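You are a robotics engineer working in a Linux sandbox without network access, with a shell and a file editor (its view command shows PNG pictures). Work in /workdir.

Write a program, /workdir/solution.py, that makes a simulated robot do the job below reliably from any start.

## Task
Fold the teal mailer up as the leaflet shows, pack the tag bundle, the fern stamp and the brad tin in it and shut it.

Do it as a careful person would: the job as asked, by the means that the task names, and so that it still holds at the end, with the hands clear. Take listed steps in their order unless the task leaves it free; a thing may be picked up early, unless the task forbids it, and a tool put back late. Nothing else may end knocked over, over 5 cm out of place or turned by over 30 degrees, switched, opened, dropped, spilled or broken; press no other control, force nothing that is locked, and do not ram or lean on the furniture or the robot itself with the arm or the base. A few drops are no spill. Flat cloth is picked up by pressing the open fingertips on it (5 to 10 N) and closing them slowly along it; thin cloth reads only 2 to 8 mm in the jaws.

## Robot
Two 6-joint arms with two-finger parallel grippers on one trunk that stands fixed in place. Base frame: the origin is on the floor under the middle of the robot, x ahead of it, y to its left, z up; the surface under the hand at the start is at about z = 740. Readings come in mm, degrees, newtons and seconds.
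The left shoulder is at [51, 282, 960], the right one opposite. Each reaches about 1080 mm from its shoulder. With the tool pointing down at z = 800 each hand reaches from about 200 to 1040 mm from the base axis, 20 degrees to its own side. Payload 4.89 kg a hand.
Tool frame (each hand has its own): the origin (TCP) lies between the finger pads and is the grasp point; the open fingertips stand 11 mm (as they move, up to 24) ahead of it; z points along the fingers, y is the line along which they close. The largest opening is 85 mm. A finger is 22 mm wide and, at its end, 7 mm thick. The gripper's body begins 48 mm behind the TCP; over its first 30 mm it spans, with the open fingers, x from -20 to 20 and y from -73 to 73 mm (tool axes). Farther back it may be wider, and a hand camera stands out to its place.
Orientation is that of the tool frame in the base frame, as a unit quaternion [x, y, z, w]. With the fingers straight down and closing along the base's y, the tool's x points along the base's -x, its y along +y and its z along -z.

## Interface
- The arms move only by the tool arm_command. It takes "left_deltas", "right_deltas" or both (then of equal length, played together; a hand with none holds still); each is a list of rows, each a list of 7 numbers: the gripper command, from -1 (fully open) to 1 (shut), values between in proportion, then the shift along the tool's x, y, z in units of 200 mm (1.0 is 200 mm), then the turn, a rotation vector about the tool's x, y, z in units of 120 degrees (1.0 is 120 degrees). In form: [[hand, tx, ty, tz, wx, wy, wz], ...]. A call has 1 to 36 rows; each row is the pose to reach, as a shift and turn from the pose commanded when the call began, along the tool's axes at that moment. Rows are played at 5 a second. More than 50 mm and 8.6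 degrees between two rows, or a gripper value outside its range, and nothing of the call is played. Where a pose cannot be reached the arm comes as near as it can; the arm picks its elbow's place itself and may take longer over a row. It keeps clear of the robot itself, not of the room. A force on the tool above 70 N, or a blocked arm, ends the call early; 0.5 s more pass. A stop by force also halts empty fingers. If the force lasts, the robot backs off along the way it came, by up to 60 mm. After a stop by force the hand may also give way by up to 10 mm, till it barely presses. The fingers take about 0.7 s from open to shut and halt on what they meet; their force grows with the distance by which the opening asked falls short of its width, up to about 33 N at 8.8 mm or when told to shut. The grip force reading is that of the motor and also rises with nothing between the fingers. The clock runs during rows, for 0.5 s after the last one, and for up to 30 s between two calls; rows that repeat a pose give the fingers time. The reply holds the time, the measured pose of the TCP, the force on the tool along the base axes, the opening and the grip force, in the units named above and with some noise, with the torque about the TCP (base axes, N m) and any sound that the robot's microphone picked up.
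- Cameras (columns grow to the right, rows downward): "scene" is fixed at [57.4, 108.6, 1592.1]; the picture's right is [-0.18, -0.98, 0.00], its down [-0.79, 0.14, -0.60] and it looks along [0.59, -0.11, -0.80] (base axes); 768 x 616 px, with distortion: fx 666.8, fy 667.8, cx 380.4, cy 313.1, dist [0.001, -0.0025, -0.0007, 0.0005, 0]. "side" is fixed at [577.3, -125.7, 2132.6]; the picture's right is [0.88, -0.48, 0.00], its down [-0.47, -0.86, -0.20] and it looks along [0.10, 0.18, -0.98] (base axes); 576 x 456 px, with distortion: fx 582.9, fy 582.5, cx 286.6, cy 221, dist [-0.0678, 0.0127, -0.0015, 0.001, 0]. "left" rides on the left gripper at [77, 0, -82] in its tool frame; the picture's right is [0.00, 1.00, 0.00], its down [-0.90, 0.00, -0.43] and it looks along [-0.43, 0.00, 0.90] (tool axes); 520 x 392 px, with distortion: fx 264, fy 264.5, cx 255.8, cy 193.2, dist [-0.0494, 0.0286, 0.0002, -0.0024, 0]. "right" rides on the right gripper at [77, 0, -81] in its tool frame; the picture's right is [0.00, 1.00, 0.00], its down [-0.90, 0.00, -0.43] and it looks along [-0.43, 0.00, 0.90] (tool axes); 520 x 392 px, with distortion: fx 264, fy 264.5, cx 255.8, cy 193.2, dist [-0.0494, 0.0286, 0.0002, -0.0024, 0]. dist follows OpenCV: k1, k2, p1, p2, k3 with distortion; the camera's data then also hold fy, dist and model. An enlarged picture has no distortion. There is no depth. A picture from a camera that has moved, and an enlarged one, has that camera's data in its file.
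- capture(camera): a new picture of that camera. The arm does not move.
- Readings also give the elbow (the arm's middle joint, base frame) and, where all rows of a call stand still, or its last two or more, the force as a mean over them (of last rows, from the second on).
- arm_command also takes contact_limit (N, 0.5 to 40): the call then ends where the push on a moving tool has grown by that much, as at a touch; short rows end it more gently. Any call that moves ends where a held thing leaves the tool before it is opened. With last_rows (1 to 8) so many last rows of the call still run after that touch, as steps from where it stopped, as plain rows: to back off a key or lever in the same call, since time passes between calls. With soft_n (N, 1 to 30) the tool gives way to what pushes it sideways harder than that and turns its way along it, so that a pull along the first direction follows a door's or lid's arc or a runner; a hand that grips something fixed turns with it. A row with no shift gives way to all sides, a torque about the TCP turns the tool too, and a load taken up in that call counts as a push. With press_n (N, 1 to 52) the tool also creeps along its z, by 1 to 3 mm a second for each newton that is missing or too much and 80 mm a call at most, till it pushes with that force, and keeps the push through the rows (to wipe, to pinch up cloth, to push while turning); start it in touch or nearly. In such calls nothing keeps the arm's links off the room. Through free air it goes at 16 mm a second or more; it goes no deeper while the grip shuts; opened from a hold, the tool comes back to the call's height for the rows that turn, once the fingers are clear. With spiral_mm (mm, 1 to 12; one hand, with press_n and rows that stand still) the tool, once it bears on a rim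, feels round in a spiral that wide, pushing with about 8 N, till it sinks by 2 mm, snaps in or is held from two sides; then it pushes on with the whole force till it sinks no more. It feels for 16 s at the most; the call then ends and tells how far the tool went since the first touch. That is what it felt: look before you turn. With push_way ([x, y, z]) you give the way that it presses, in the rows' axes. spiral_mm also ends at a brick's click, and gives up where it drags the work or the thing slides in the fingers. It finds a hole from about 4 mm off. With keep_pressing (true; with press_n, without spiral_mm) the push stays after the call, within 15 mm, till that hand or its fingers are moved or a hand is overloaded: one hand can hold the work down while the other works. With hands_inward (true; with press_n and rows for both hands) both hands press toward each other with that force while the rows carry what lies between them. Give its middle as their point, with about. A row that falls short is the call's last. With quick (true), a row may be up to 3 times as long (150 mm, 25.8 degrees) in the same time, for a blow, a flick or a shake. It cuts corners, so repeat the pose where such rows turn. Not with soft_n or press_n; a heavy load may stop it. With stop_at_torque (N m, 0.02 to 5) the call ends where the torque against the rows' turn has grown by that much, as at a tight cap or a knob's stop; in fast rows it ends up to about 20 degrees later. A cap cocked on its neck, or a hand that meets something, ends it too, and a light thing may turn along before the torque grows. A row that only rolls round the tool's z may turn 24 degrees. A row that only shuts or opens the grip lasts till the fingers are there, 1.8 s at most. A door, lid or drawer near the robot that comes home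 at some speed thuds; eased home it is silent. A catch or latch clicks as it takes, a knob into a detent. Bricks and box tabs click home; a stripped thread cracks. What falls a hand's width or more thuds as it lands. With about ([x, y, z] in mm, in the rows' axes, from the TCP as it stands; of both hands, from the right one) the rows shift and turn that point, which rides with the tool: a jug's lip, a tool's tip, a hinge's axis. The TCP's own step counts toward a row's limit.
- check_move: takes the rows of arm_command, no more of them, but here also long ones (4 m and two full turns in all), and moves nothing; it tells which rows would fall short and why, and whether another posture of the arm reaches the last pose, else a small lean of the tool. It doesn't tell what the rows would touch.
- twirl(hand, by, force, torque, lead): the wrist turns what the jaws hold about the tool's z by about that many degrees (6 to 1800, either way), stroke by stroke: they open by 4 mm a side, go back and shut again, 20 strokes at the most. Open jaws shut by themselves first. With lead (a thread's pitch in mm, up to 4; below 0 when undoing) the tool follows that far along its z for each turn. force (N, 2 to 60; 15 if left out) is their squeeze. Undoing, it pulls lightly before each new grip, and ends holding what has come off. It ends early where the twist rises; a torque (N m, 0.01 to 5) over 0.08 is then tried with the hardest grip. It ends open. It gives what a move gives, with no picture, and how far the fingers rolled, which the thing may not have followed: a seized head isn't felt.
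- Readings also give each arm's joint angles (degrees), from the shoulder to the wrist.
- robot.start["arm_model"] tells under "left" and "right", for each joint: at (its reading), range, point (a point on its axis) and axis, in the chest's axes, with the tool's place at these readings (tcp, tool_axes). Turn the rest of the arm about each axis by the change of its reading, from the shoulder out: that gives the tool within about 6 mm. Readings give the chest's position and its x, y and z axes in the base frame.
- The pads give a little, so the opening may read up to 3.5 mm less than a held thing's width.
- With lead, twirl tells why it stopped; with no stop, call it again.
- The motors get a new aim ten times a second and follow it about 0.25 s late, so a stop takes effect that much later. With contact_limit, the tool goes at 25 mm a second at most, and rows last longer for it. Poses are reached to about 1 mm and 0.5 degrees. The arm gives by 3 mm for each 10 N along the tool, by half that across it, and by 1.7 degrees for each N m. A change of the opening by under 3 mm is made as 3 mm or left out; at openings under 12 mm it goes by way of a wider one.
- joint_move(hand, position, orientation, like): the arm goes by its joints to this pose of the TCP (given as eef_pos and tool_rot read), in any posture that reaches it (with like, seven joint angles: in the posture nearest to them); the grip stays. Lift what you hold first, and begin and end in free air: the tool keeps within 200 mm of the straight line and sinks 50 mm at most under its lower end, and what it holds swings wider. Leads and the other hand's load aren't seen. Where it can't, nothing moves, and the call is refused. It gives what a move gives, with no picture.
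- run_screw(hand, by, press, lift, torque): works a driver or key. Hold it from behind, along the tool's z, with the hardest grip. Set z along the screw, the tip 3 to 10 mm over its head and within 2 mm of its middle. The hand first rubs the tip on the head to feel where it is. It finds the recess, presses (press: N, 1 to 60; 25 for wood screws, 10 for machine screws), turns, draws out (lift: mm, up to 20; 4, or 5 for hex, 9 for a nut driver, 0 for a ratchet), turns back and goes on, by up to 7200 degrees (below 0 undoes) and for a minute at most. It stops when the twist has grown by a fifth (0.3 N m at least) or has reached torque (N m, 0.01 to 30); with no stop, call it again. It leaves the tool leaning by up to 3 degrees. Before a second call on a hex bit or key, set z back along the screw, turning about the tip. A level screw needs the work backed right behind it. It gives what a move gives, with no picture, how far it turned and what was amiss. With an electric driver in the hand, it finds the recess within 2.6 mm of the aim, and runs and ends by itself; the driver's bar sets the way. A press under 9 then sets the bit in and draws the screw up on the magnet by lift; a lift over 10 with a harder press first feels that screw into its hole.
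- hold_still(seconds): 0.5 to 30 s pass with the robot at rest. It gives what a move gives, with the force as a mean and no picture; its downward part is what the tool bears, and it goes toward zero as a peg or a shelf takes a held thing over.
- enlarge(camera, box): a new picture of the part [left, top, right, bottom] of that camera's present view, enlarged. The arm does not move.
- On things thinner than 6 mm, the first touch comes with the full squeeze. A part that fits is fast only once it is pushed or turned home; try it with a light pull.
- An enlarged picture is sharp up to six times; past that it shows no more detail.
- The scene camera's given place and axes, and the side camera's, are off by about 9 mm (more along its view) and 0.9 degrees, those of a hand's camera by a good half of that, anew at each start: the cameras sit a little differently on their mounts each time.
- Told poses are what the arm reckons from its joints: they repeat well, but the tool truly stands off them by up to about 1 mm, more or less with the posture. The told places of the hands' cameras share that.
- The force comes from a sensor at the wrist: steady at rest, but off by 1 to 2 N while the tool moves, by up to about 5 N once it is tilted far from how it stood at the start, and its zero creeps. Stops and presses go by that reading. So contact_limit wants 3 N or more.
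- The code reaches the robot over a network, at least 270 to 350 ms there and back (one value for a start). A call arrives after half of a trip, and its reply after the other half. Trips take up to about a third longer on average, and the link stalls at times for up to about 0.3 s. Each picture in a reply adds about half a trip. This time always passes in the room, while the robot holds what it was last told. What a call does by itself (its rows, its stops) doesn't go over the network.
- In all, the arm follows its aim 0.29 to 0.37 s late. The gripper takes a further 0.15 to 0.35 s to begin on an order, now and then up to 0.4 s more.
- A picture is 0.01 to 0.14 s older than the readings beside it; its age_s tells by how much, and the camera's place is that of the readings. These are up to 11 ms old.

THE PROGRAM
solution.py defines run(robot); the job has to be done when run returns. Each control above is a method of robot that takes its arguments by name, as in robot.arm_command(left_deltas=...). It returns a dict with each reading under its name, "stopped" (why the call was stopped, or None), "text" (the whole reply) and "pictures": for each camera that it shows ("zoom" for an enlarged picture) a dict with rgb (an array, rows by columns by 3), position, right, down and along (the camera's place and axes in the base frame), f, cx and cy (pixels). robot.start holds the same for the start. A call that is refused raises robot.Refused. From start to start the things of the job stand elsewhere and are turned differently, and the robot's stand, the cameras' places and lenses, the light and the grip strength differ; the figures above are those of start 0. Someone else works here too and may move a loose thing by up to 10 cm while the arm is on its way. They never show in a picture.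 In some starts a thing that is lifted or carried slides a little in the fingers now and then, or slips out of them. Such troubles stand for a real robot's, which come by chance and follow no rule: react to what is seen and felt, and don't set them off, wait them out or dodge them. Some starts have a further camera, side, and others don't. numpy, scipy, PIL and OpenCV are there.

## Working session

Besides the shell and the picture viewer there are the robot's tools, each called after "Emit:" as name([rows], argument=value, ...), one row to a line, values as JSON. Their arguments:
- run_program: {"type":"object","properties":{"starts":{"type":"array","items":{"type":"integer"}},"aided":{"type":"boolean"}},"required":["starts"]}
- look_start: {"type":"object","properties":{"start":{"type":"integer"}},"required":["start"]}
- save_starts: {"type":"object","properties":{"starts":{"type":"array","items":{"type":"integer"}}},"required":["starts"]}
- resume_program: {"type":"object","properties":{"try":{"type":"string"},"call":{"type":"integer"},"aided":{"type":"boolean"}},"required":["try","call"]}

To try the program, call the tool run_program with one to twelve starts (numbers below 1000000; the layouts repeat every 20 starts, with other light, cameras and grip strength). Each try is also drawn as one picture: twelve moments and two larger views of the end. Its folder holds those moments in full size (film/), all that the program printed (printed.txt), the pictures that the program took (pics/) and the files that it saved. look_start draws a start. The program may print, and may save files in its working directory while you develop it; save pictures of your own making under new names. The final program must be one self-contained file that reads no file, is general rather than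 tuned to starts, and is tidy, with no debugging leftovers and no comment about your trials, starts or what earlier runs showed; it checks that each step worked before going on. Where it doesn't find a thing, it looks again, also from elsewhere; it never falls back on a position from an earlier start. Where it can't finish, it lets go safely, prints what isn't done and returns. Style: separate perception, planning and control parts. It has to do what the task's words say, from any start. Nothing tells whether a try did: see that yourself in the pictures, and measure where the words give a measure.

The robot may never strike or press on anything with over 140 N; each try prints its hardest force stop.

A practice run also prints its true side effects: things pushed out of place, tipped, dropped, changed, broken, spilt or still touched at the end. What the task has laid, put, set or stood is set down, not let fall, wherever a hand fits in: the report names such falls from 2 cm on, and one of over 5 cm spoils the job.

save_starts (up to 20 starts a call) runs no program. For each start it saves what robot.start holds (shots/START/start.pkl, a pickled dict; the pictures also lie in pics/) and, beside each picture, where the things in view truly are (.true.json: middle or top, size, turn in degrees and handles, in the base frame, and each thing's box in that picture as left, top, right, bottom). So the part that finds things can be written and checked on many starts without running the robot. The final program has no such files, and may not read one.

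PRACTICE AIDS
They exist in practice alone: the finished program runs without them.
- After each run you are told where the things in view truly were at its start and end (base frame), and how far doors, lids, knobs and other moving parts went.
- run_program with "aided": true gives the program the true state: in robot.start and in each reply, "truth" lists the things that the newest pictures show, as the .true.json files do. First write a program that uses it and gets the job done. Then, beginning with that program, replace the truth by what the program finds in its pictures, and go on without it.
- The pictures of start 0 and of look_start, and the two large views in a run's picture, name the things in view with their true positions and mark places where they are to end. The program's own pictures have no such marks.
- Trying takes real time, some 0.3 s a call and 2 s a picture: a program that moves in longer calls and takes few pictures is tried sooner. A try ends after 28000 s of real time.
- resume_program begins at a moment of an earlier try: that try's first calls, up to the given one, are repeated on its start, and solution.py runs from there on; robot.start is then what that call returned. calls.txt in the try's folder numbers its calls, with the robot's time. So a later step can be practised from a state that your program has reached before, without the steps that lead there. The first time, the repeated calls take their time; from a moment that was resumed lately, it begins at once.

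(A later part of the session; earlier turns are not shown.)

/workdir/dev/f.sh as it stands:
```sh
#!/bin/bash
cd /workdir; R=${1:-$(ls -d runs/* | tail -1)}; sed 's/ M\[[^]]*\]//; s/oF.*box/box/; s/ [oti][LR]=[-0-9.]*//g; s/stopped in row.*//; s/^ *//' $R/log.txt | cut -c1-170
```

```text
truly, at the start (base frame, mm): teal mailer middle [490.0, 84.0, 741.0], turned -64.0 degrees; tag bundle middle [918.0, -214.0, 748.0], turned -37.0 degrees; teal mailer inside top [494.0, 85.0, 743.0], turned -64.0 degrees; fern stamp middle [774.0, -119.0, 748.0], turned -18.0 degrees; brad tin middle [704.0, -171.0, 748.0], turned -141.0 degrees; teal mailer left lid wing middle [597.0, 248.0, 741.0], turned to 0.0 degrees (shut 90.0, open 0.0); teal mailer tuck flap middle [714.0, 191.0, 741.0], turned to -0.0 degrees (shut 90.0, open 0.0); teal mailer lid middle [642.0, 157.0, 741.0], turned to -0.0 degrees (shut 90.0, open 0.0); door lever middle [538.0, 625.0, 1021.0], turned to -0.0 degrees (shut 0.0, open 40.0); teal mailer left back ear middle [519.0, 217.0, 741.0], turned to 0.0 degrees (shut 90.0, open 0.0); teal mailer back wall middle [567.0, 121.0, 741.0], turned to -0.0 degrees (shut 90.0, open 0.0); teal mailer right lid wing middle [686.0, 65.0, 741.0], turned to 0.0 degrees (shut 90.0, open 0.0); teal mailer right inner wall middle [575.0, -92.0, 741.0], turned to -0.0 degrees (shut 90.0, open 0.0); teal mailer left outer wall middle [437.0, 193.0, 741.0], turned to -0.0 degrees (shut 90.0, open 0.0); teal mailer left wall top middle [421.0, 227.0, 741.0], turned to -0.0 degrees (shut 90.0, open 0.0); teal mailer left inner wall middle [406.0, 259.0, 741.0], turned to -0.0 degrees (shut 90.0, open 0.0)
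truly, at the end (base frame, mm): teal mailer left wall top middle [534.0, 144.0, 809.0], turned to 87.7 degrees (shut 90.0, open 0.0); teal mailer right wall top middle [553.0, -25.0, 809.0], turned to 86.8 degrees (shut 90.0, open 0.0); teal mailer left lid wing middle [537.0, 134.0, 782.0], turned to 94.2 degrees (shut 90.0, open 0.0); teal mailer right lid wing middle [554.0, -16.0, 782.0], turned to 92.5 degrees (shut 90.0, open 0.0); teal mailer lid middle [544.0, 59.0, 806.0], turned to 91.5 degrees (shut 90.0, open 0.0); teal mailer left outer wall middle [534.0, 147.0, 775.0], turned to 89.6 degrees (shut 90.0, open 0.0); teal mailer left inner wall middle [535.0, 140.0, 776.0], turned to 91.7 degrees (shut 90.0, open 0.0); teal mailer right outer wall middle [553.0, -29.0, 775.0], turned to 89.6 degrees (shut 90.0, open 0.0); teal mailer right inner wall middle [553.0, -21.0, 776.0], turned to 92.5 degrees (shut 90.0, open 0.0); teal mailer front wall middle [492.0, 54.0, 775.0], turned to 89.3 degrees (shut 90.0, open 0.0); teal mailer back wall middle [594.0, 65.0, 775.0], turned to 91.1 degrees (shut 90.0, open 0.0); door lever middle [538.0, 625.0, 1021.0], turned to -0.0 degrees (shut 0.0, open 40.0)
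truly, parts that move: teal mailer left lid wing turns from 90 (shut) to 0 (open) degrees: 0 at the start, -1.2 to 161.4 on the way, 94.2 at the end; teal mailer tuck flap turns from 90 (shut) to 0 (open) degrees: -0 at the start, -2.1 to 114.7 on the way, 88.1 at the end; teal mailer lid turns from 90 (shut) to 0 (open) degrees: -0 at the start, -3.4 to 91.5 on the way, 91.5 at the end; door lever turns from 0 (shut) to 40 (open) degrees: -0 at the start, -0 to -0 on the way, -0 at the end; teal mailer left back ear turns from 90 (shut) to 0 (open) degrees: 0 at the start, 0 to 168.9 on the way, 89.5 at the end; teal mailer back wall turns from 90 (shut) to 0 (open) degrees: -0 at the start, -0 to 91.1 on the way, 91.1 at the end; teal mailer right lid wing turns from 90 (shut) to 0 (open) degrees: 0 at the start, -1.5 to 162.5 on the way, 92.5 at the end; teal mailer right inner wall turns from 90 (shut) to 0 (open) degrees: -0 at the start, -0 to 110.8 on the way, 92.5 at the end
DONE

start 107: the program ran to its end; ended at 1933 s after 704 calls; force stops 0; side effects: none; picture: runs/084_start107/film.png
truly, at the start (base frame, mm): teal mailer middle [448.0, -138.0, 741.0], turned -54.0 degrees; tag bundle middle [515.0, -580.0, 748.0], turned -130.0 degrees; teal mailer inside top [451.0, -136.0, 743.0], turned -54.0 degrees; fern stamp middle [361.0, -415.0, 748.0], turned -1.0 degrees; brad tin middle [489.0, -411.0, 748.0], turned -78.0 degrees; teal mailer back wall middle [517.0, -88.0, 741.0], turned to -0.0 degrees (shut 90.0, open 0.0); teal mailer left back ear middle [452.0, -2.0, 741.0], turned to 0.0 degrees (shut 90.0, open 0.0); teal mailer left outer wall middle [376.0, -39.0, 741.0], turned to -0.0 degrees (shut 90.0,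 open 0.0); teal mailer lid middle [584.0, -40.0, 741.0], turned to -0.0 degrees (shut 90.0, open 0.0); teal mailer left wall top middle [355.0, -9.0, 741.0], turned to -0.0 degrees (shut 90.0, open 0.0); teal mailer front wall middle [379.0, -188.0, 741.0], turned to 0.0 degrees (shut 90.0, open 0.0); teal mailer left lid wing middle [524.0, 43.0, 741.0], turned to 0.0 degrees (shut 90.0, open 0.0); teal mailer right back ear middle [578.0, -177.0, 741.0], turned to 0.0 degrees (shut 90.0, open 0.0); teal mailer left front ear middle [317.0, -100.0, 741.0], turned to -0.0 degrees (shut 90.0, open 0.0); teal mailer right outer wall middle [519.0, -237.0, 741.0], turned to -0.0 degrees (shut 90.0, open 0.0); teal mailer left inner wall middle [334.0, 20.0, 741.0], turned to -0.0 degrees (shut 90.0, open 0.0)
truly, at the end (base frame, mm): teal mailer left wall top middle [468.0, -110.0, 809.0], turned to 86.2 degrees (shut 90.0, open 0.0); teal mailer right wall top middle [512.0, -274.0, 808.0], turned to 92.1 degrees (shut 90.0, open 0.0); teal mailer left lid wing middle [472.0, -118.0, 782.0], turned to 91.1 degrees (shut 90.0, open 0.0); teal mailer right lid wing middle [512.0, -265.0, 782.0], turned to 92.4 degrees (shut 90.0, open 0.0); teal mailer lid middle [490.0, -192.0, 806.0], turned to 91.5 degrees (shut 90.0, open 0.0); teal mailer left outer wall middle [467.0, -106.0, 775.0], turned to 89.6 degrees (shut 90.0, open 0.0); teal mailer left inner wall middle [469.0, -113.0, 776.0], turned to 93.1 degrees (shut 90.0, open 0.0); teal mailer right outer wall middle [513.0, -277.0, 775.0], turned to 89.6 degrees (shut 90.0, open 0.0); teal mailer right inner wall middle [511.0, -271.0, 776.0], turned to 87.3 degrees (shut 90.0, open 0.0); teal mailer front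 wall middle [440.0, -205.0, 775.0], turned to 89.3 degrees (shut 90.0, open 0.0); teal mailer tuck flap middle [443.0, -205.0, 774.0], turned to 88.1 degrees (shut 90.0, open 0.0); teal mailer back wall middle [539.0, -179.0, 775.0], turned to 91.1 degrees (shut 90.0, open 0.0); mailer leaflet middle [728.0, -554.0, 873.0], turned -93.0 degrees
truly, parts that move: teal mailer back wall turns from 90 (shut) to 0 (open) degrees: -0 at the start, -0 to 91.1 on the way, 91.1 at the end; teal mailer left back ear turns from 90 (shut) to 0 (open) degrees: 0 at the start, 0 to 170.4 on the way, 89.5 at the end; teal mailer left outer wall turns from 90 (shut) to 0 (open) degrees: -0 at the start, -0 to 90.4 on the way, 89.6 at the end; teal mailer lid turns from 90 (shut) to 0 (open) degrees: -0 at the start, -3.1 to 91.5 on the way, 91.5 at the end; teal mailer left wall top turns from 90 (shut) to 0 (open) degrees: -0 at the start, -0.7 to 98 on the way, 86.2 at the end; teal mailer front wall turns from 90 (shut) to 0 (open) degrees: 0 at the start, 0 to 148.3 on the way, 89.3 at the end; teal mailer left lid wing turns from 90 (shut) to 0 (open) degrees: 0 at the start, 0 to 157.2 on the way, 91.1 at the end; teal mailer right back ear turns from 90 (shut) to 0 (open) degrees: 0 at the start, 0 to 169.3 on the way, 89.5 at the end
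trouble with 'pack the fern stamp': the left hand fell short of its goal
DONE

start 108: the program ran to its end; ended at 1738 s after 689 calls; force stops 0; side effects: none; picture: runs/084_start108/film.png
truly, at the start (base frame, mm): teal mailer middle [588.0, 190.0, 741.0], turned -33.0 degrees; tag bundle middle [902.0, -198.0, 748.0], turned -150.0 degrees; teal mailer inside top [591.0, 193.0, 743.0], turned -33.0 degrees; fern stamp middle [893.0, 62.0, 748.0], turned -24.0 degrees; brad tin middle [736.0, -53.0, 748.0], turned 82.0 degrees; teal mailer left lid wing middle [596.0, 386.0, 741.0], turned to 0.0 degrees (shut 90.0, open 0.0); teal mailer left back ear middle [544.0, 319.0, 741.0], turned to 0.0 degrees (shut 90.0, open 0.0); teal mailer lid middle [681.0, 331.0, 741.0], turned to -0.0 degrees (shut 90.0, open 0.0); teal mailer back wall middle [635.0, 261.0, 741.0], turned to -0.0 degrees (shut 90.0, open 0.0); teal mailer left outer wall middle [486.0, 257.0, 741.0], turned to -0.0 degrees (shut 90.0, open 0.0); teal mailer left wall top middle [456.0, 277.0, 741.0], turned to -0.0 degrees (shut 90.0, open 0.0); teal mailer tuck flap middle [725.0, 397.0, 741.0], turned to -0.0 degrees (shut 90.0, open 0.0); teal mailer left inner wall middle [426.0, 296.0, 741.0], turned to -0.0 degrees (shut 90.0, open 0.0); teal mailer right lid wing middle [766.0, 274.0, 741.0], turned to 0.0 degrees (shut 90.0, open 0.0); teal mailer right back ear middle [724.0, 200.0, 741.0], turned to 0.0 degrees (shut 90.0, open 0.0); teal mailer left front ear middle [453.0, 179.0, 741.0], turned to -0.0 degrees (shut 90.0, open 0.0)
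truly, at the end (base frame, mm): teal mailer middle [605.0, 150.0, 741.0], turned -59.0 degrees; teal mailer left wall top middle [562.0, 224.0, 809.0], turned to 87.3 degrees (shut 90.0, open 0.0); teal mailer right wall top middle [649.0, 77.0, 809.0], turned to 88.1 degrees (shut 90.0, open 0.0); teal mailer left lid wing middle [568.0, 217.0, 782.0], turned to 91.6 degrees (shut 90.0, open 0.0); teal mailer right lid wing middle [646.0, 86.0, 782.0], turned to 91.8 degrees (shut 90.0, open 0.0); teal mailer lid middle [606.0, 151.0, 806.0], turned to 91.5 degrees (shut 90.0, open 0.0); teal mailer left outer wall middle [560.0, 226.0, 775.0], turned to 89.6 degrees (shut 90.0, open 0.0); teal mailer left inner wall middle [564.0, 220.0, 776.0], turned to 92.1 degrees (shut 90.0, open 0.0); teal mailer right outer wall middle [651.0, 74.0, 775.0], turned to 89.6 degrees (shut 90.0, open 0.0); teal mailer right inner wall middle [647.0, 80.0, 776.0], turned to 91.3 degrees (shut 90.0, open 0.0); teal mailer front wall middle [561.0, 124.0, 775.0], turned to 89.3 degrees (shut 90.0, open 0.0); teal mailer tuck flap middle [563.0, 125.0, 774.0], turned to 88.1 degrees (shut 90.0, open 0.0); teal mailer back wall middle [649.0, 176.0, 775.0], turned to 91.1 degrees (shut 90.0, open 0.0)
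truly, parts that move: teal mailer left lid wing turns from 90 (shut) to 0 (open) degrees: 0 at the start, 0 to 159.3 on the way, 91.6 at the end; teal mailer left back ear turns from 90 (shut) to 0 (open) degrees: 0 at the start, 0 to 169.1 on the way, 89.5 at the end; teal mailer lid turns from 90 (shut) to 0 (open) degrees: -0 at the start, -2.5 to 91.5 on the way, 91.5 at the end; teal mailer back wall turns from 90 (shut) to 0 (open) degrees: -0 at the start, -0 to 91.1 on the way, 91.1 at the end; teal mailer left outer wall turns from 90 (shut) to 0 (open) degrees: -0 at the start, -0 to 90.4 on the way, 89.6 at the end; teal mailer left wall top turns from 90 (shut) to 0 (open) degrees: -0 at the start, -0.1 to 99 on the way, 87.3 at the end; teal mailer tuck flap turns from 90 (shut) to 0 (open) degrees: -0 at the start, -1.1 to 113.1 on the way, 88.1 at the end; teal mailer left inner wall turns from 90 (shut) to 0 (open) degrees: -0 at the start, -0 to 109.5 on the way, 92.1 at the end
trouble with 'pack the tag bundle': the fingers missed the tag bundle
trouble with 'pack the tag bundle': stopped in row 7 (right hand): the held thing left the tool; the commanded pose is now the measured one
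DONE

start 109: the program ran to its end; ended at 1570 s after 645 calls; force stops 0; side effects: none; picture: runs/084_start109/film.png
truly, at the start (base frame, mm): teal mailer middle [570.0, 216.0, 741.0], turned -26.0 degrees; tag bundle middle [806.0, -191.0, 748.0], turned 120.0 degrees; teal mailer inside top [571.0, 220.0, 743.0], turned -26.0 degrees; fern stamp middle [751.0, -112.0, 748.0], turned 122.0 degrees; brad tin middle [839.0, 50.0, 748.0], turned 71.0 degrees; teal mailer left lid wing middle [550.0, 412.0, 741.0], turned to 0.0 degrees (shut 90.0, open 0.0); teal mailer left back ear middle [509.0, 338.0, 741.0], turned to 0.0 degrees (shut 90.0, open 0.0); teal mailer lid middle [642.0, 368.0, 741.0], turned to -0.0 degrees (shut 90.0, open 0.0); teal mailer back wall middle [606.0, 293.0, 741.0], turned to -0.0 degrees (shut 90.0, open 0.0); teal mailer tuck flap middle [677.0, 440.0, 741.0], turned to -0.0 degrees (shut 90.0, open 0.0); teal mailer left outer wall middle [460.0, 269.0, 741.0], turned to -0.0 degrees (shut 90.0, open 0.0); teal mailer left wall top middle [426.0, 285.0, 741.0], turned to -0.0 degrees (shut 90.0, open 0.0); teal mailer right lid wing middle [734.0, 324.0, 741.0], turned to 0.0 degrees (shut 90.0, open 0.0); teal mailer right back ear middle [703.0, 245.0, 741.0], turned to 0.0 degrees (shut 90.0, open 0.0); teal mailer left inner wall middle [394.0, 301.0, 741.0], turned to -0.0 degrees (shut 90.0, open 0.0); teal mailer left front ear middle [437.0, 188.0, 741.0], turned to -0.0 degrees (shut 90.0, open 0.0)
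truly, at the end (base frame, mm): teal mailer right wall top middle [582.0, 88.0, 809.0], turned to 86.5 degrees (shut 90.0, open 0.0); teal mailer left wall top middle [546.0, 254.0, 808.0], turned to 94.1 degrees (shut 90.0, open 0.0); teal mailer left lid wing middle [550.0, 245.0, 782.0], turned to 93.9 degrees (shut 90.0, open 0.0); teal mailer right lid wing middle [582.0, 97.0, 782.0], turned to 91.6 degrees (shut 90.0, open 0.0); teal mailer lid middle [564.0, 171.0, 806.0], turned to 91.5 degrees (shut 90.0, open 0.0); teal mailer left outer wall middle [545.0, 258.0, 775.0], turned to 89.6 degrees (shut 90.0, open 0.0); teal mailer right outer wall middle [583.0, 85.0, 775.0], turned to 89.6 degrees (shut 90.0, open 0.0); teal mailer right inner wall middle [581.0, 92.0, 776.0], turned to 92.9 degrees (shut 90.0, open 0.0); teal mailer left inner wall middle [547.0, 251.0, 775.0], turned to 85.3 degrees (shut 90.0, open 0.0); teal mailer front wall middle [513.0, 160.0, 775.0], turned to 89.3 degrees (shut 90.0, open 0.0); teal mailer tuck flap middle [516.0, 161.0, 774.0], turned to 88.1 degrees (shut 90.0, open 0.0); teal mailer back wall middle [614.0, 182.0, 775.0], turned to 91.0 degrees (shut 90.0, open 0.0)
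truly, parts that move: teal mailer left lid wing turns from 90 (shut) to 0 (open) degrees: 0 at the start, -2.9 to 160.4 on the way, 93.9 at the end; teal mailer left back ear turns from 90 (shut) to 0 (open) degrees: 0 at the start, 0 to 171.2 on the way, 89.5 at the end; teal mailer lid turns from 90 (shut) to 0 (open) degrees: -0 at the start, -3.9 to 91.5 on the way, 91.5 at the end; teal mailer back wall turns from 90 (shut) to 0 (open) degrees: -0 at the start, -0 to 91.1 on the way, 91 at the end; teal mailer tuck flap turns from 90 (shut) to 0 (open) degrees: -0 at the start, -1.4 to 114.8 on the way, 88.1 at the end; teal mailer left outer wall turns from 90 (shut) to 0 (open) degrees: -0 at the start, -0.1 to 90.4 on the way, 89.6 at the end; teal mailer left wall top turns from 90 (shut) to 0 (open) degrees: -0 at the start, -0.1 to 98.7 on the way, 94.1 at the end; teal mailer right lid wing turns from 90 (shut) to 0 (open) degrees: 0 at the start, -1.8 to 158.9 on the way, 91.6 at the end
DONE

start 118: the program ran to its end; ended at 1502 s after 576 calls; force stops 1, the hardest at 76 N; side effects: none; picture: runs/084_start118/film.png
truly, at the start (base frame, mm): teal mailer middle [414.0, 156.0, 741.0], turned -40.0 degrees; tag bundle middle [813.0, -110.0, 748.0], turned -41.0 degrees; teal mailer inside top [416.0, 159.0, 743.0], turned -40.0 degrees; fern stamp middle [630.0, -90.0, 748.0], turned 35.0 degrees; brad tin middle [676.0, -146.0, 748.0], turned -135.0 degrees; teal mailer lid middle [523.0, 285.0, 741.0], turned to -0.0 degrees (shut 90.0, open 0.0); teal mailer right lid wing middle [600.0, 219.0, 741.0], turned to 0.0 degrees (shut 90.0, open 0.0); teal mailer back wall middle [469.0, 221.0, 741.0], turned to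 -0.0 degrees (shut 90.0, open 0.0); teal mailer tuck flap middle [574.0, 345.0, 741.0], turned to -0.0 degrees (shut 90.0, open 0.0); teal mailer right back ear middle [550.0, 150.0, 741.0], turned to 0.0 degrees (shut 90.0, open 0.0); teal mailer left lid wing middle [445.0, 350.0, 741.0], turned to 0.0 degrees (shut 90.0, open 0.0); notched top rail middle [930.0, -442.0, 752.0], turned 45.0 degrees; teal mailer left back ear middle [386.0, 289.0, 741.0], turned to 0.0 degrees (shut 90.0, open 0.0); notched top rail middle [969.0, -403.0, 752.0], turned 45.0 degrees; teal mailer right outer wall middle [507.0, 77.0, 741.0], turned to -0.0 degrees (shut 90.0, open 0.0); yellow fence card middle [1020.0, -352.0, 803.0], turned -45.0 degrees
truly, at the end (base frame, mm): teal mailer middle [474.0, 217.0, 777.0], turned -76.0 degrees; tag bundle middle [813.0, -110.0, 748.0], turned -41.0 degrees; teal mailer inside top [478.0, 218.0, 775.0], turned -76.0 degrees; fern stamp middle [630.0, -90.0, 748.0], turned 35.0 degrees; brad tin middle [676.0, -146.0, 748.0], turned -135.0 degrees; teal mailer right inner wall middle [564.0, 82.0, 834.0], turned to 78.1 degrees (shut 90.0, open 0.0); teal mailer right front ear middle [494.0, 133.0, 828.0], turned to 86.9 degrees (shut 90.0, open 0.0); teal mailer right wall top middle [541.0, 98.0, 815.0], turned to -74.5 degrees (shut 90.0, open 0.0); teal mailer front wall middle [455.0, 212.0, 841.0], turned to 77.1 degrees (shut 90.0, open 0.0); teal mailer right outer wall middle [519.0, 116.0, 797.0], turned to 53.9 degrees (shut 90.0, open 0.0); teal mailer left front ear middle [452.0, 300.0, 829.0], turned to 86.4 degrees (shut 90.0, open 0.0); teal mailer left inner wall middle [437.0, 407.0, 787.0], turned to 1.1 degrees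 (shut 90.0, open 0.0); teal mailer right back ear middle [562.0, 150.0, 764.0], turned to 88.9 degrees (shut 90.0, open 0.0); teal mailer left wall top middle [442.0, 372.0, 783.0], turned to 1.0 degrees (shut 90.0, open 0.0); teal mailer left outer wall middle [448.0, 336.0, 780.0], turned to 6.5 degrees (shut 90.0, open 0.0); teal mailer left back ear middle [521.0, 316.0, 764.0], turned to 89.1 degrees (shut 90.0, open 0.0)
truly, parts that move: teal mailer lid turns from 90 (shut) to 0 (open) degrees: -0 at the start, -2.4 to 0.3 on the way, 0.2 at the end; teal mailer right lid wing turns from 90 (shut) to 0 (open) degrees: 0 at the start, -8.4 to 0.1 on the way, -0.1 at the end; teal mailer back wall turns from 90 (shut) to 0 (open) degrees: -0 at the start, -0.1 to 92.7 on the way, 43.6 at the end; teal mailer tuck flap turns from 90 (shut) to 0 (open) degrees: -0 at the start, -0.2 to -0 on the way, -0.2 at the end; teal mailer right back ear turns from 90 (shut) to 0 (open) degrees: 0 at the start, 0 to 168.9 on the way, 88.9 at the end; teal mailer left lid wing turns from 90 (shut) to 0 (open) degrees: 0 at the start, 0 to 0.2 on the way, 0.2 at the end; teal mailer left back ear turns from 90 (shut) to 0 (open) degrees: 0 at the start, 0 to 169.4 on the way, 89.1 at the end; teal mailer right outer wall turns from 90 (shut) to 0 (open) degrees: -0 at the start, -0.1 to 98.5 on the way, 53.9 at the end
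trouble with 'raise the back wall and roll a side wall in': stopped in row 4 (right hand): the force on the tool passed its limit at 76 N (the readings are from after the stop); the commanded pose is now the measured one
trouble with 'raise the back wall and roll a side wall in': the mailer has moved
ENDED Lost('there is no room for the next step')

start 119: the program ran to its end; ended at 1743 s after 670 calls; force stops 0; side effects: none; picture: runs/084_start119/film.png
truly, at the start (base frame, mm): teal mailer middle [579.0, 223.0, 741.0], turned -44.0 degrees; tag bundle middle [842.0, -183.0, 748.0], turned 98.0 degrees; teal mailer inside top [581.0, 226.0, 743.0], turned -44.0 degrees; fern stamp middle [836.0, 56.0, 748.0], turned 41.0 degrees; brad tin middle [737.0, -157.0, 748.0], turned -60.0 degrees; teal mailer back wall middle [637.0, 285.0, 741.0], turned to -0.0 degrees (shut 90.0, open 0.0); teal mailer left back ear middle [558.0, 358.0, 741.0], turned to 0.0 degrees (shut 90.0, open 0.0); teal mailer lid middle [695.0, 345.0, 741.0], turned to -0.0 degrees (shut 90.0, open 0.0); teal mailer left outer wall middle [490.0, 307.0, 741.0], turned to -0.0 degrees (shut 90.0, open 0.0); teal mailer left lid wing middle [621.0, 415.0, 741.0], turned to 0.0 degrees (shut 90.0, open 0.0); teal mailer right back ear middle [714.0, 210.0, 741.0], turned to 0.0 degrees (shut 90.0, open 0.0); teal mailer left wall top middle [464.0, 333.0, 741.0], turned to -0.0 degrees (shut 90.0, open 0.0); teal mailer front wall middle [520.0, 162.0, 741.0], turned to 0.0 degrees (shut 90.0, open 0.0); teal mailer right lid wing middle [768.0, 275.0, 741.0], turned to 0.0 degrees (shut 90.0, open 0.0); teal mailer right outer wall middle [667.0, 139.0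, 741.0], turned to -0.0 degrees (shut 90.0, open 0.0); teal mailer left front ear middle [443.0, 237.0, 741.0], turned to -0.0 degrees (shut 90.0, open 0.0)
truly, at the end (base frame, mm): teal mailer middle [610.0, 167.0, 741.0], turned -67.0 degrees; teal mailer left wall top middle [578.0, 246.0, 809.0], turned to 87.2 degrees (shut 90.0, open 0.0); teal mailer right wall top middle [643.0, 88.0, 809.0], turned to 87.0 degrees (shut 90.0, open 0.0); teal mailer left lid wing middle [583.0, 238.0, 782.0], turned to 92.4 degrees (shut 90.0, open 0.0); teal mailer right lid wing middle [641.0, 97.0, 782.0], turned to 92.3 degrees (shut 90.0, open 0.0); teal mailer lid middle [611.0, 167.0, 806.0], turned to 91.5 degrees (shut 90.0, open 0.0); teal mailer left outer wall middle [576.0, 249.0, 775.0], turned to 89.6 degrees (shut 90.0, open 0.0); teal mailer left inner wall middle [579.0, 242.0, 776.0], turned to 92.1 degrees (shut 90.0, open 0.0); teal mailer right outer wall middle [644.0, 85.0, 775.0], turned to 89.6 degrees (shut 90.0, open 0.0); teal mailer right inner wall middle [642.0, 92.0, 776.0], turned to 92.4 degrees (shut 90.0, open 0.0); teal mailer front wall middle [562.0, 147.0, 775.0], turned to 89.3 degrees (shut 90.0, open 0.0); teal mailer tuck flap middle [565.0, 148.0, 774.0], turned to 88.1 degrees (shut 90.0, open 0.0); teal mailer back wall middle [657.0, 186.0, 775.0], turned to 91.1 degrees (shut 90.0, open 0.0)
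truly, parts that move: teal mailer back wall turns from 90 (shut) to 0 (open) degrees: -0 at the start, -0.1 to 91.1 on the way, 91.1 at the end; teal mailer left back ear turns from 90 (shut) to 0 (open) degrees: 0 at the start, 0 to 169.1 on the way, 89.4 at the end; teal mailer lid turns from 90 (shut) to 0 (open) degrees: -0 at the start, -3.2 to 91.5 on the way, 91.5 at the end; teal mailer left outer wall turns from 90 (shut) to 0 (open) degrees: -0 at the start, -0 to 90.4 on the way, 89.6 at the end; teal mailer left lid wing turns from 90 (shut) to 0 (open) degrees: 0 at the start, -0.4 to 162.9 on the way, 92.4 at the end; teal mailer right back ear turns from 90 (shut) to 0 (open) degrees: 0 at the start, 0 to 168.1 on the way, 89.4 at the end; teal mailer left wall top turns from 90 (shut) to 0 (open) degrees: -0 at the start, -0.1 to 99.3 on the way, 87.2 at the end; teal mailer front wall turns from 90 (shut) to 0 (open) degrees: 0 at the start, 0 to 147 on the way, 89.3 at the end
DONE
```

```bash
cd /workdir; ls runs | tail -20; wc dev/parts/*; sed 's/ M\[[^]]*\]//; s/oF.*box/box/; s/stopped in row.*//; s/^ *//' runs/084_start118/log.txt | cut -c1-170 | tail -80
```

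```text
076_start58
077_start58
078_start58
079_start58
080_start58
081_start58
082_start53
083_start53
084_start100
084_start101
084_start102
084_start103
084_start104
084_start105
084_start106
084_start107
084_start108
084_start109
084_start118
084_start119
   499   2607  19896 dev/parts/p1_geometry.py
   380   2448  20613 dev/parts/p2_perception.py
   814   4283  34862 dev/parts/p3_planning.py
   297   1492  13234 dev/parts/p4_control.py
   335   1388  15373 dev/parts/p5_job.py
  2325  12218 103978 total
survey #20 t=88 err [1.3 0.5] 0.1 
mounts {'left': array([-0.3,  0.5,  0. ,  1. , -1.8, 11.4]), 'right': array([-0.6, -0. ,  0.2, -0.9,  2.9,  8.8]), 'scene': array([ 0.8,  0.4,  0.7,  1.1, -1.3, 11.8]), '
crease the right back ear [right slack 25] #20 real=277
aim moved=0.2 ov=0.98 #27 t=127 err [1.3 0.6] 0.1 
aim moved=0.7 ov=0.96 #33 t=134 err [1.2 0.9] -0.0 
#49 STOP 
inspect ov=0.96 #56 t=186 err [1.4 0.8] 0.1 beR=89/89
slide to [-183.  -135.5  -22.8] [left slack 30] #56 real=390
aim moved=0.6 ov=0.97 #62 t=226 err [1.1 1. ] 0.0 
inspect ov=0.96 #74 t=256 err [1.1 0.9] -0.0 beR=89/89
fold the front wall up [left slack 21] #74 real=428
aim moved=0.5 ov=0.97 #81 t=279 err [1.1 0.6] 0.1 
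aim moved=0.8 ov=0.95 #87 t=286 err [1.1 0.2] 0.1 
#103 STOP 
inspect ov=0.95 #111 t=358 err [1.1 0.7] 0.1 F=89/89 feL=-19/-18 feR=-18/-18 beR=89/89
fold the right front ear in [right slack 30] #111 real=501
aim moved=1.4 ov=0.97 #117 t=380 err [0.7 1.4] -0.2 
aim moved=1.3 ov=0.98 #123 t=388 err [0.7 1.4] -0.2 
#134 STOP 
inspect ov=0.95 #141 t=447 err [0.7 1.1] -0.0 F=89/89 feL=-19/-18 feR=88/87 beR=89/89
crease the left back ear [left slack 30] #141 real=564
aim moved=1.1 ov=0.96 #147 t=463 err [-0.2  1.1] -0.1 
aim moved=1.0 ov=0.96 #153 t=469 err [-0.2  0.7] -0.1 
#169 STOP 
inspect ov=0.94 #176 t=520 err [1.  0.8] 0.0 F=89/89 feL=-19/-18 beL=89/89 feR=88/87 beR=89/89
fold the left front ear in [left slack 29] #176 real=618
aim moved=0.7 ov=0.95 #182 t=542 err [0.4 0.6] -0.0 
aim moved=0.3 ov=0.95 #188 t=549 err [1.2 0.7] -0.0 
#199 STOP 
inspect ov=0.94 #206 t=608 err [1.  0.9] -0.0 F=89/89 feL=86/87 beL=89/89 feR=88/87 beR=89/89
raise the back wall and roll a side wall in [left slack 21] #206 real=685
aim moved=0.1 ov=0.95 #212 t=625 err [1.  0.7] -0.0 
aim moved=0.8 ov=0.94 #218 t=632 err [0.2 0.8] -0.1 
back 0.0/-0.0 #222 t=632 err [0.2 0.8] -0.1 
back 19.4/19.7 #232 t=654 err [0.  1.3] -0.1 
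back 32.2/32.3 #242 t=674 err [-0.2  1.2] -0.2 
#247 STOP 
back 88.9/89.2 #253 t=699 err [ 0.7 -0.6] 0.6 
#284 STOP 
#287 STOP 
#288 STOP 
#294 STOP 
#295 STOP 
#301 STOP 
#302 STOP 
#308 STOP 
#314 STOP 
#315 STOP 
#321 STOP 
#327 STOP 
#497 STOP 
#512 STOP 
trouble with 'raise the back wall and roll a side wall in': 
inspect ov=0.79 #523 t=1316 err [-2.7  7.2] -1.1 F=89/73 B=1/43 feL=86/86 beL=89/89 oL=0/6 feR=88/87 beR=89/89 oR=52/55 tR=48/-74 iR=64/78
slide to [-251.9  -57.6  -45.7] [left slack 30] #523 real=1360
aim moved=1.4 ov=0.85 #531 t=1354 err [-0.4 10.8] -0.1 
inspect ov=0.87 #544 t=1395 err [  0.9 -12.6] 0.1 F=89/73 B=1/44 feL=86/86 beL=89/89 oL=0/6 feR=88/87 beR=89/89 oR=52/54 tR=48/-74 iR=64/78
slide to [-219.9  -92.6  -32.3] [left slack 30] #544 real=1400
aim moved=1.4 ov=0.89 #552 t=1431 err [ -0.1 -12.6] -0.1 
inspect ov=0.77 #564 t=1465 err [ -0.5 -13.6] -0.4 F=89/77 B=1/44 feL=86/86 beL=89/89 oL=0/6 feR=88/87 beR=89/89 oR=52/54 tR=48/-74 iR=64/78
raise the back wall and roll a side wall in [left slack 21] #564 real=1433
aim moved=56.9 ov=0.77 #570 t=1484 err [-7.7 43.3] -2.7 
trouble with 'raise the back wall and roll a side wall in': the mailer has moved
inspect ov=0.76 #576 t=1500 err [ 1.3 22.5] 0.1 F=89/77 B=0/44 feL=86/86 beL=89/89 oL=0/6 feR=88/87 beR=89/89 oR=42/54 tR=7/-74 iR=8/78
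ENDED Lost('there is no room for the next step')
```

```bash
cd /workdir; cat dev/parts/p4*.py
```

```text
# ======================================================================================
# Control
# ======================================================================================

class Arms:
    """Moves the hands, and keeps their readings and the poses that they were last told."""

    def __init__(self, robot):
        self.robot, self.reply = robot, robot.start
        self.aim = {hand: self.measured(hand) for hand in HANDS}
        self.load = dict.fromkeys(HANDS, 0)
        self.clicks = 0

    def opening(self, hand):
        return float(np.clip(self.reply[f"{hand}_opening"], 0, OPEN))

    def measured(self, hand):
        return Pose(np.array(self.reply[f"{hand}_eef_pos"], float),
                    Rotation.from_quat(self.reply[f"{hand}_tool_rot"]).as_matrix(), self.opening(hand))

    def force(self, hand):
        return np.array(self.reply[f"{hand}_contact_force"], float)

    def balls(self, hand):
        joints = np.delete(np.array([self.reply[f"{hand}_joint angles"]], float), 2, axis=1)
        return body_balls(hand, joints, [self.opening(hand)])[0]

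    def settle(self, hand):
        """Take the measured pose for the one last told, as it is in free air and after a stop."""
        self.aim[hand] = self.measured(hand).opened(self.aim[hand].opening)

    def play(self, hand, poses, **options):
        """One row a pose. Returns whether a touch that was asked for ended it."""
        while poses:
            aim, batch = self.aim[hand], poses[:36]
            rows = [[1 - 2 * min(pose.opening, OPEN) / OPEN, *(pose.position - aim.position) @ aim.axes / 200,
                     *Rotation.from_matrix(aim.axes.T @ pose.axes).as_rotvec(degrees=True) / 120] for pose in batch]
            try:
                self.reply = self.robot.arm_command(**{f"{hand}_deltas": np.array(rows).tolist()}, **options)
            except self.robot.Refused as refusal:
                raise Trouble(f"the robot refused a move: {refusal}") from refusal
            self.clicks += "click" in self.reply["text"]
            stop, short = self.reply["stopped"], re.findall(r"short by ([\d.]+) mm", self.reply["text"])
            if not stop and max(map(float, short), default=0) > 6:
                self.aim[hand] = self.measured(hand).opened(batch[-1].opening)
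                raise Trouble(f"the {hand} hand fell short of its path")
            if not stop:
                self.aim[hand], poses = batch[-1], poses[36:]
                continue
            row = re.search(r"row (\d+)", stop)
            row = min(int(row.group(1)), len(batch)) - 1 if row else 0
            self.aim[hand] = self.measured(hand).opened(batch[row].opening)
            if "as much as was asked" in stop:
                return True
            if "left the tool" not in stop or self.load[hand]:
                raise Trouble(stop)
            poses = self.rows_to(self.aim[hand], poses[row], 10) + poses[row + 1:]
        return False

    @staticmethod
    def rows_to(start, goal, step):
        count = int(max(np.linalg.norm(goal.position - start.position) / step, start.angle_to(goal) / 8)) + 1
        return [start.toward(goal, (k + 1) / count) for k in range(count)]

    def move(self, hand, *poses, step=40, pause=0, **options):
        """Go through poses along straight lines, at most `step` mm a row, and stay for `pause` rows."""
        legs = zip((self.aim[hand], *poses), poses)
        rows = [row for start, goal in legs for row in self.rows_to(start, goal, step)]
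        return self.play(hand, rows + [poses[-1]] * pause, **options)

    def grip(self, hand, opening):
        """Set the fingers where the hand is, and return the opening that they come to."""
        self.move(hand, self.aim[hand].opened(opening), pause=3)
        return self.opening(hand)

    def press(self, hand, force):
        """Press straight down, and keep pressing till this hand is moved."""
        aim = self.aim[hand]
        self.play(hand, [aim] * 6, press_n=force, keep_pressing=True, push_way=(-UP @ aim.axes).tolist())
        self.settle(hand)
        if self.force(hand)[2] < force / 2 or aim.position[2] - self.aim[hand].position[2] > 14:
            raise Trouble(f"the {hand} hand found nothing to press on")

    def wait(self, seconds):
        self.reply = self.robot.hold_still(seconds=seconds)


class Eyes:
    """Takes pictures, and keeps what is known of the cameras' mounts."""

    def __init__(self, robot, arms):
        self.robot, self.arms, self.mounts = robot, arms, {}
        self.fixed = [camera for camera in robot.start["pictures"] if camera not in HANDS]

    def view(self, camera, reply):
        robot_balls = np.vstack([self.arms.balls(hand) for hand in HANDS])
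        return View(camera, reply["pictures"][camera], robot_balls, self.mounts)

    def look(self, cameras=None):
        return [self.view(camera, self.robot.capture(camera=camera)) for camera in cameras or [*HANDS, *self.fixed]]


def sweep(start, end, step):
    return np.linspace(start, end, 2 + int(abs(end - start) / step))


def is_card(opening, layers):
    return -2.5 < opening - layers * CARD < 3.5


def pinch(arms, hand, layers=1):
    if not is_card(arms.grip(hand, 0), layers):
        raise Trouble(f"the {hand} hand closed to {arms.opening(hand):.1f} mm, which is not the card")


def lift_edge(arms, hand, flap, push, top, rigid):
    """Slide a fingertip over the table against a flap's edge, and lift the edge by friction toward `top` degrees.

    Returns the angle up to which the edge was felt.
    """
    beyond = flap.length + 6
    arms.move(hand, flap.pose(beyond, 7), pause=2)
    zero = arms.force(hand)

    def force():
        felt = (arms.force(hand) - zero) @ flap.mailer.axes
        return np.array([felt @ flap.outward, felt[2]])

    arms.move(hand, flap.pose(beyond, 1), flap.pose(beyond, -3), pause=1)
    table = arms.measured(hand).position[2] - flap.pose(beyond, 0).position[2]
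    depth = -3 + (force()[1] - 4.5) / 2.5
    radius = flap.length - push / 4
    slide = [flap.pose(out, depth) for out in flap.length + np.array([6, 4, 1, -1])]
    for _ in range(5):
        arms.move(hand, *slide, *[flap.pose(radius, depth)] * 2, flap.pose(radius, table - 0.5), pause=1)
        if force()[0] > push - 1.5:
            break
        radius, slide = radius - min(3, (push - force()[0]) / 2.5), []
    else:
        raise Trouble("the fingertip did not meet the flap's edge")
    reached = 0
    for end in (angle for angle in (4, 9, 16, 24, 33, 42) if angle <= top):
        arms.move(hand, *(flap.pose(radius * cos(a), table + radius * sin(a)) for a in np.linspace(reached, end, 3)))
        if force()[0] < 1:
            break
        reached = end
        if rigid or end < 12:
            radius -= np.clip((push - force() @ (cos(end), sin(end))) / 3, -1, 2)
    arms.move(hand, flap.pose(flap.length + 10, radius * sin(end)))
    return reached


def pry_flap(arms, hand, flap, push, top, rigid):
    """Bend a flat flap so far that it stays off the table. After a slip it stands a little higher and holds better."""
    for enough in (33, 24, 16):
        if lift_edge(arms, hand, flap, push, top, rigid) >= enough:
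            return arms.move(hand, flap.scoop(flap.length + 12, 6))
    raise Trouble("the flap's edge slips off the fingertip")


def reach_under(arms, hand, flap):
    """Bring a fingertip to the table beyond a flap that is off it already."""
    arms.move(hand, flap.scoop(flap.length + 12, 60), flap.scoop(flap.length + 12, 6))


def crease_flap(arms, hand, flap, dwell):
    """Get behind a pried flap and fold it far enough over that it springs back to upright."""
    arms.move(hand, *(flap.push(angle) for angle in sweep(15, flap.most, 5)))
    if dwell:
        arms.wait(dwell)
    arms.move(hand, *(flap.push(angle) for angle in sweep(flap.most, 70, 8)),
              flap.scoop(0.6 * flap.length + 8, flap.length + 15))


def turn_fork(arms, hand, fork, dwell):
    now = fork.mailer.angle(fork.name)
    arms.move(hand, fork.pose(now, 38), step=15, pause=1)
    arms.grip(hand, 6)
    arms.move(hand, *(fork.pose(angle, 6) for angle in sweep(now, fork.most, 6)))
    if dwell:
        arms.wait(dwell)
    arms.move(hand, *(fork.pose(angle, 6) for angle in sweep(fork.most, fork.rest, 7)))


def right_front_wall(arms, hand, fork):
    """Tip the front wall in by its ear: over an ear that stands askew a side wall does not lock."""
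    pinch(arms, hand)
    tipped = replace(fork, mailer=fork.mailer.folded({"front": fork.mailer.angle("front") + 9}))
    arms.move(hand, tipped.pose(fork.rest, 0), step=2, pause=10)


def leave_fork(arms, hand, fork):
    arms.grip(hand, 30)
    arms.move(hand, fork.pose(fork.rest, 30, 1))


def lever_back_wall(arms, hand, lever, stroke):
    """Leaves the hand pinching the ear."""
    now = lever.mailer.angle("back")
    around = lever.pose(stroke, now, 35)
    arms.move(hand, around.moved(60 * UP), around.moved(12 * UP), around, step=25, pause=1)
    pinch(arms, hand)
    arms.move(hand, *(lever.pose(stroke, angle, 0) for angle in sweep(now, stroke.most, 4)))


def ease_back_wall(arms, hand, lever, stroke):
    """Follow the wall most of the way as it springs back, and leave it."""
    arms.move(hand, *(lever.pose(stroke, angle, 0) for angle in sweep(stroke.most, stroke.most / 2, 6)))
    arms.grip(hand, 35)
    arms.move(hand, arms.aim[hand].moved(60 * UP), lever.watching(), step=25, pause=1)


def raise_side_flap(arms, hand, side):
    """Bend a pried side flap up so far that it stays aslant, and bring the hand out beside it."""
    arms.move(hand, *(side.push(angle) for angle in sweep(6, side.most, 4)))
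    arms.move(hand, *(side.push(angle) for angle in sweep(side.most, 25, 7)))
    clear = arms.aim[hand].moved(side.mailer.vector(25 * side.outward))
    arms.move(hand, clear, clear.moved(60 * UP), side.over(*side.READY), pause=1)


def roll_side_wall(arms, hand, side, path):
    """Push the flap over the ears and down inside, and squeeze it flat; returns whether three layers lie together.

    The fingers push down as they let go, or the tab might spring back over its slot.
    """
    arms.move(hand, side.over(*path[0]))
    for waypoint in path[1:]:
        arms.move(hand, side.over(*waypoint), step=8, pause=1)
    for _ in range(7):
        for waypoint in side.FLATTENING:
            arms.move(hand, side.over(*waypoint), step=5, pause=2)
        if flat := is_card(arms.opening(hand), 3):
            arms.move(hand, side.over(84, 19, 0), step=3, pause=1)
            break
    arms.move(hand, side.over(70, 20, 30), pause=2)
    arms.move(hand, side.over(70, 85, 30))
    return flat


def seat_side_wall(arms, hand, side):
    """Press on the wall's top, so that its tab goes into the slot."""
    arms.move(hand, side.over(83, 85, 0), side.over(83, 85, 0), side.over(83, 76, 0))
    for height in (69, 65, 85):
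        arms.move(hand, side.over(83, height, 0), pause=1)


def nudge_front_wall(arms, hand, side):
    """Push the front wall upright from outside."""
    for v, height in ((-80, 85), (-80, 50), (-61, 50), (-80, 50), (-80, 85)):
        arms.move(hand, side.over(70, height, 0, v=v), step=12, pause=2)


def squeeze_wing(arms, hand, squeeze):
    """The squeeze is brief, or the wing would set too far in."""
    for waypoint in squeeze.PATH[1:-1]:
        arms.move(hand, squeeze.pose(*waypoint), step=8, pause=1)
    arms.move(hand, *[squeeze.pose(*squeeze.PATH[-1])] * 6, squeeze.pose(52, 34, 6), step=15, pause=3)
    arms.move(hand, squeeze.pose(*squeeze.PATH[0]), step=15)


def shut_lid(arms, hand, lid):
    """Takes the lid on from where it stands."""
    now = np.array([lid.mailer.angle("lid"), lid.mailer.angle("tuck")])
    poses = [lid.shutting(*row) for row in lid.SHUTTING if row[0] > now[0] - 8]
    if now[0] < 62:
        poses[:0] = [lid.tucking(*now, 8)] + [lid.tucking(*np.maximum(row, now)) for row in lid.TUCKING]
    arms.move(hand, poses[0].moved(25 * UP), step=20)
    for pose in poses:
        arms.move(hand, pose, step=5, pause=1)
    arms.move(hand, arms.aim[hand].moved(45 * UP), step=6)


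def take_item(arms, hand, grip):
    arms.move(hand, grip.taking(30, grip.wide), step=25)
    if arms.move(hand, grip.taking(0, grip.wide), step=5, contact_limit=6):
        raise Trouble(f"the fingers met something on their way down to the {grip.name}")
    if not -5 < arms.grip(hand, grip.tight) - grip.width < 3:
        arms.grip(hand, grip.wide)
        raise Trouble(f"the fingers missed the {grip.name}")


def holds_item(arms, hand, grip):
    return arms.opening(hand) > grip.width - 6


def set_down(arms, hand, goal):
    """Lower what the hand holds till it touches, and return how far above the goal that is."""
    arms.move(hand, goal.moved(-2 * UP), step=5, contact_limit=5)
    return arms.measured(hand).position[2] - goal.position[2]


def shove_item(arms, hand, grip):
    """Push a long item to the side of the tray, which leaves the middle to the others."""
    arms.move(hand, grip.shoving(-22, 85), pause=3)
    arms.move(hand, grip.shoving(-22, 0), step=20)
    arms.move(hand, grip.shoving(8.5, 0), step=4, pause=1)
    arms.move(hand, grip.shoving(2, 0), grip.shoving(2, 85), step=20)
```

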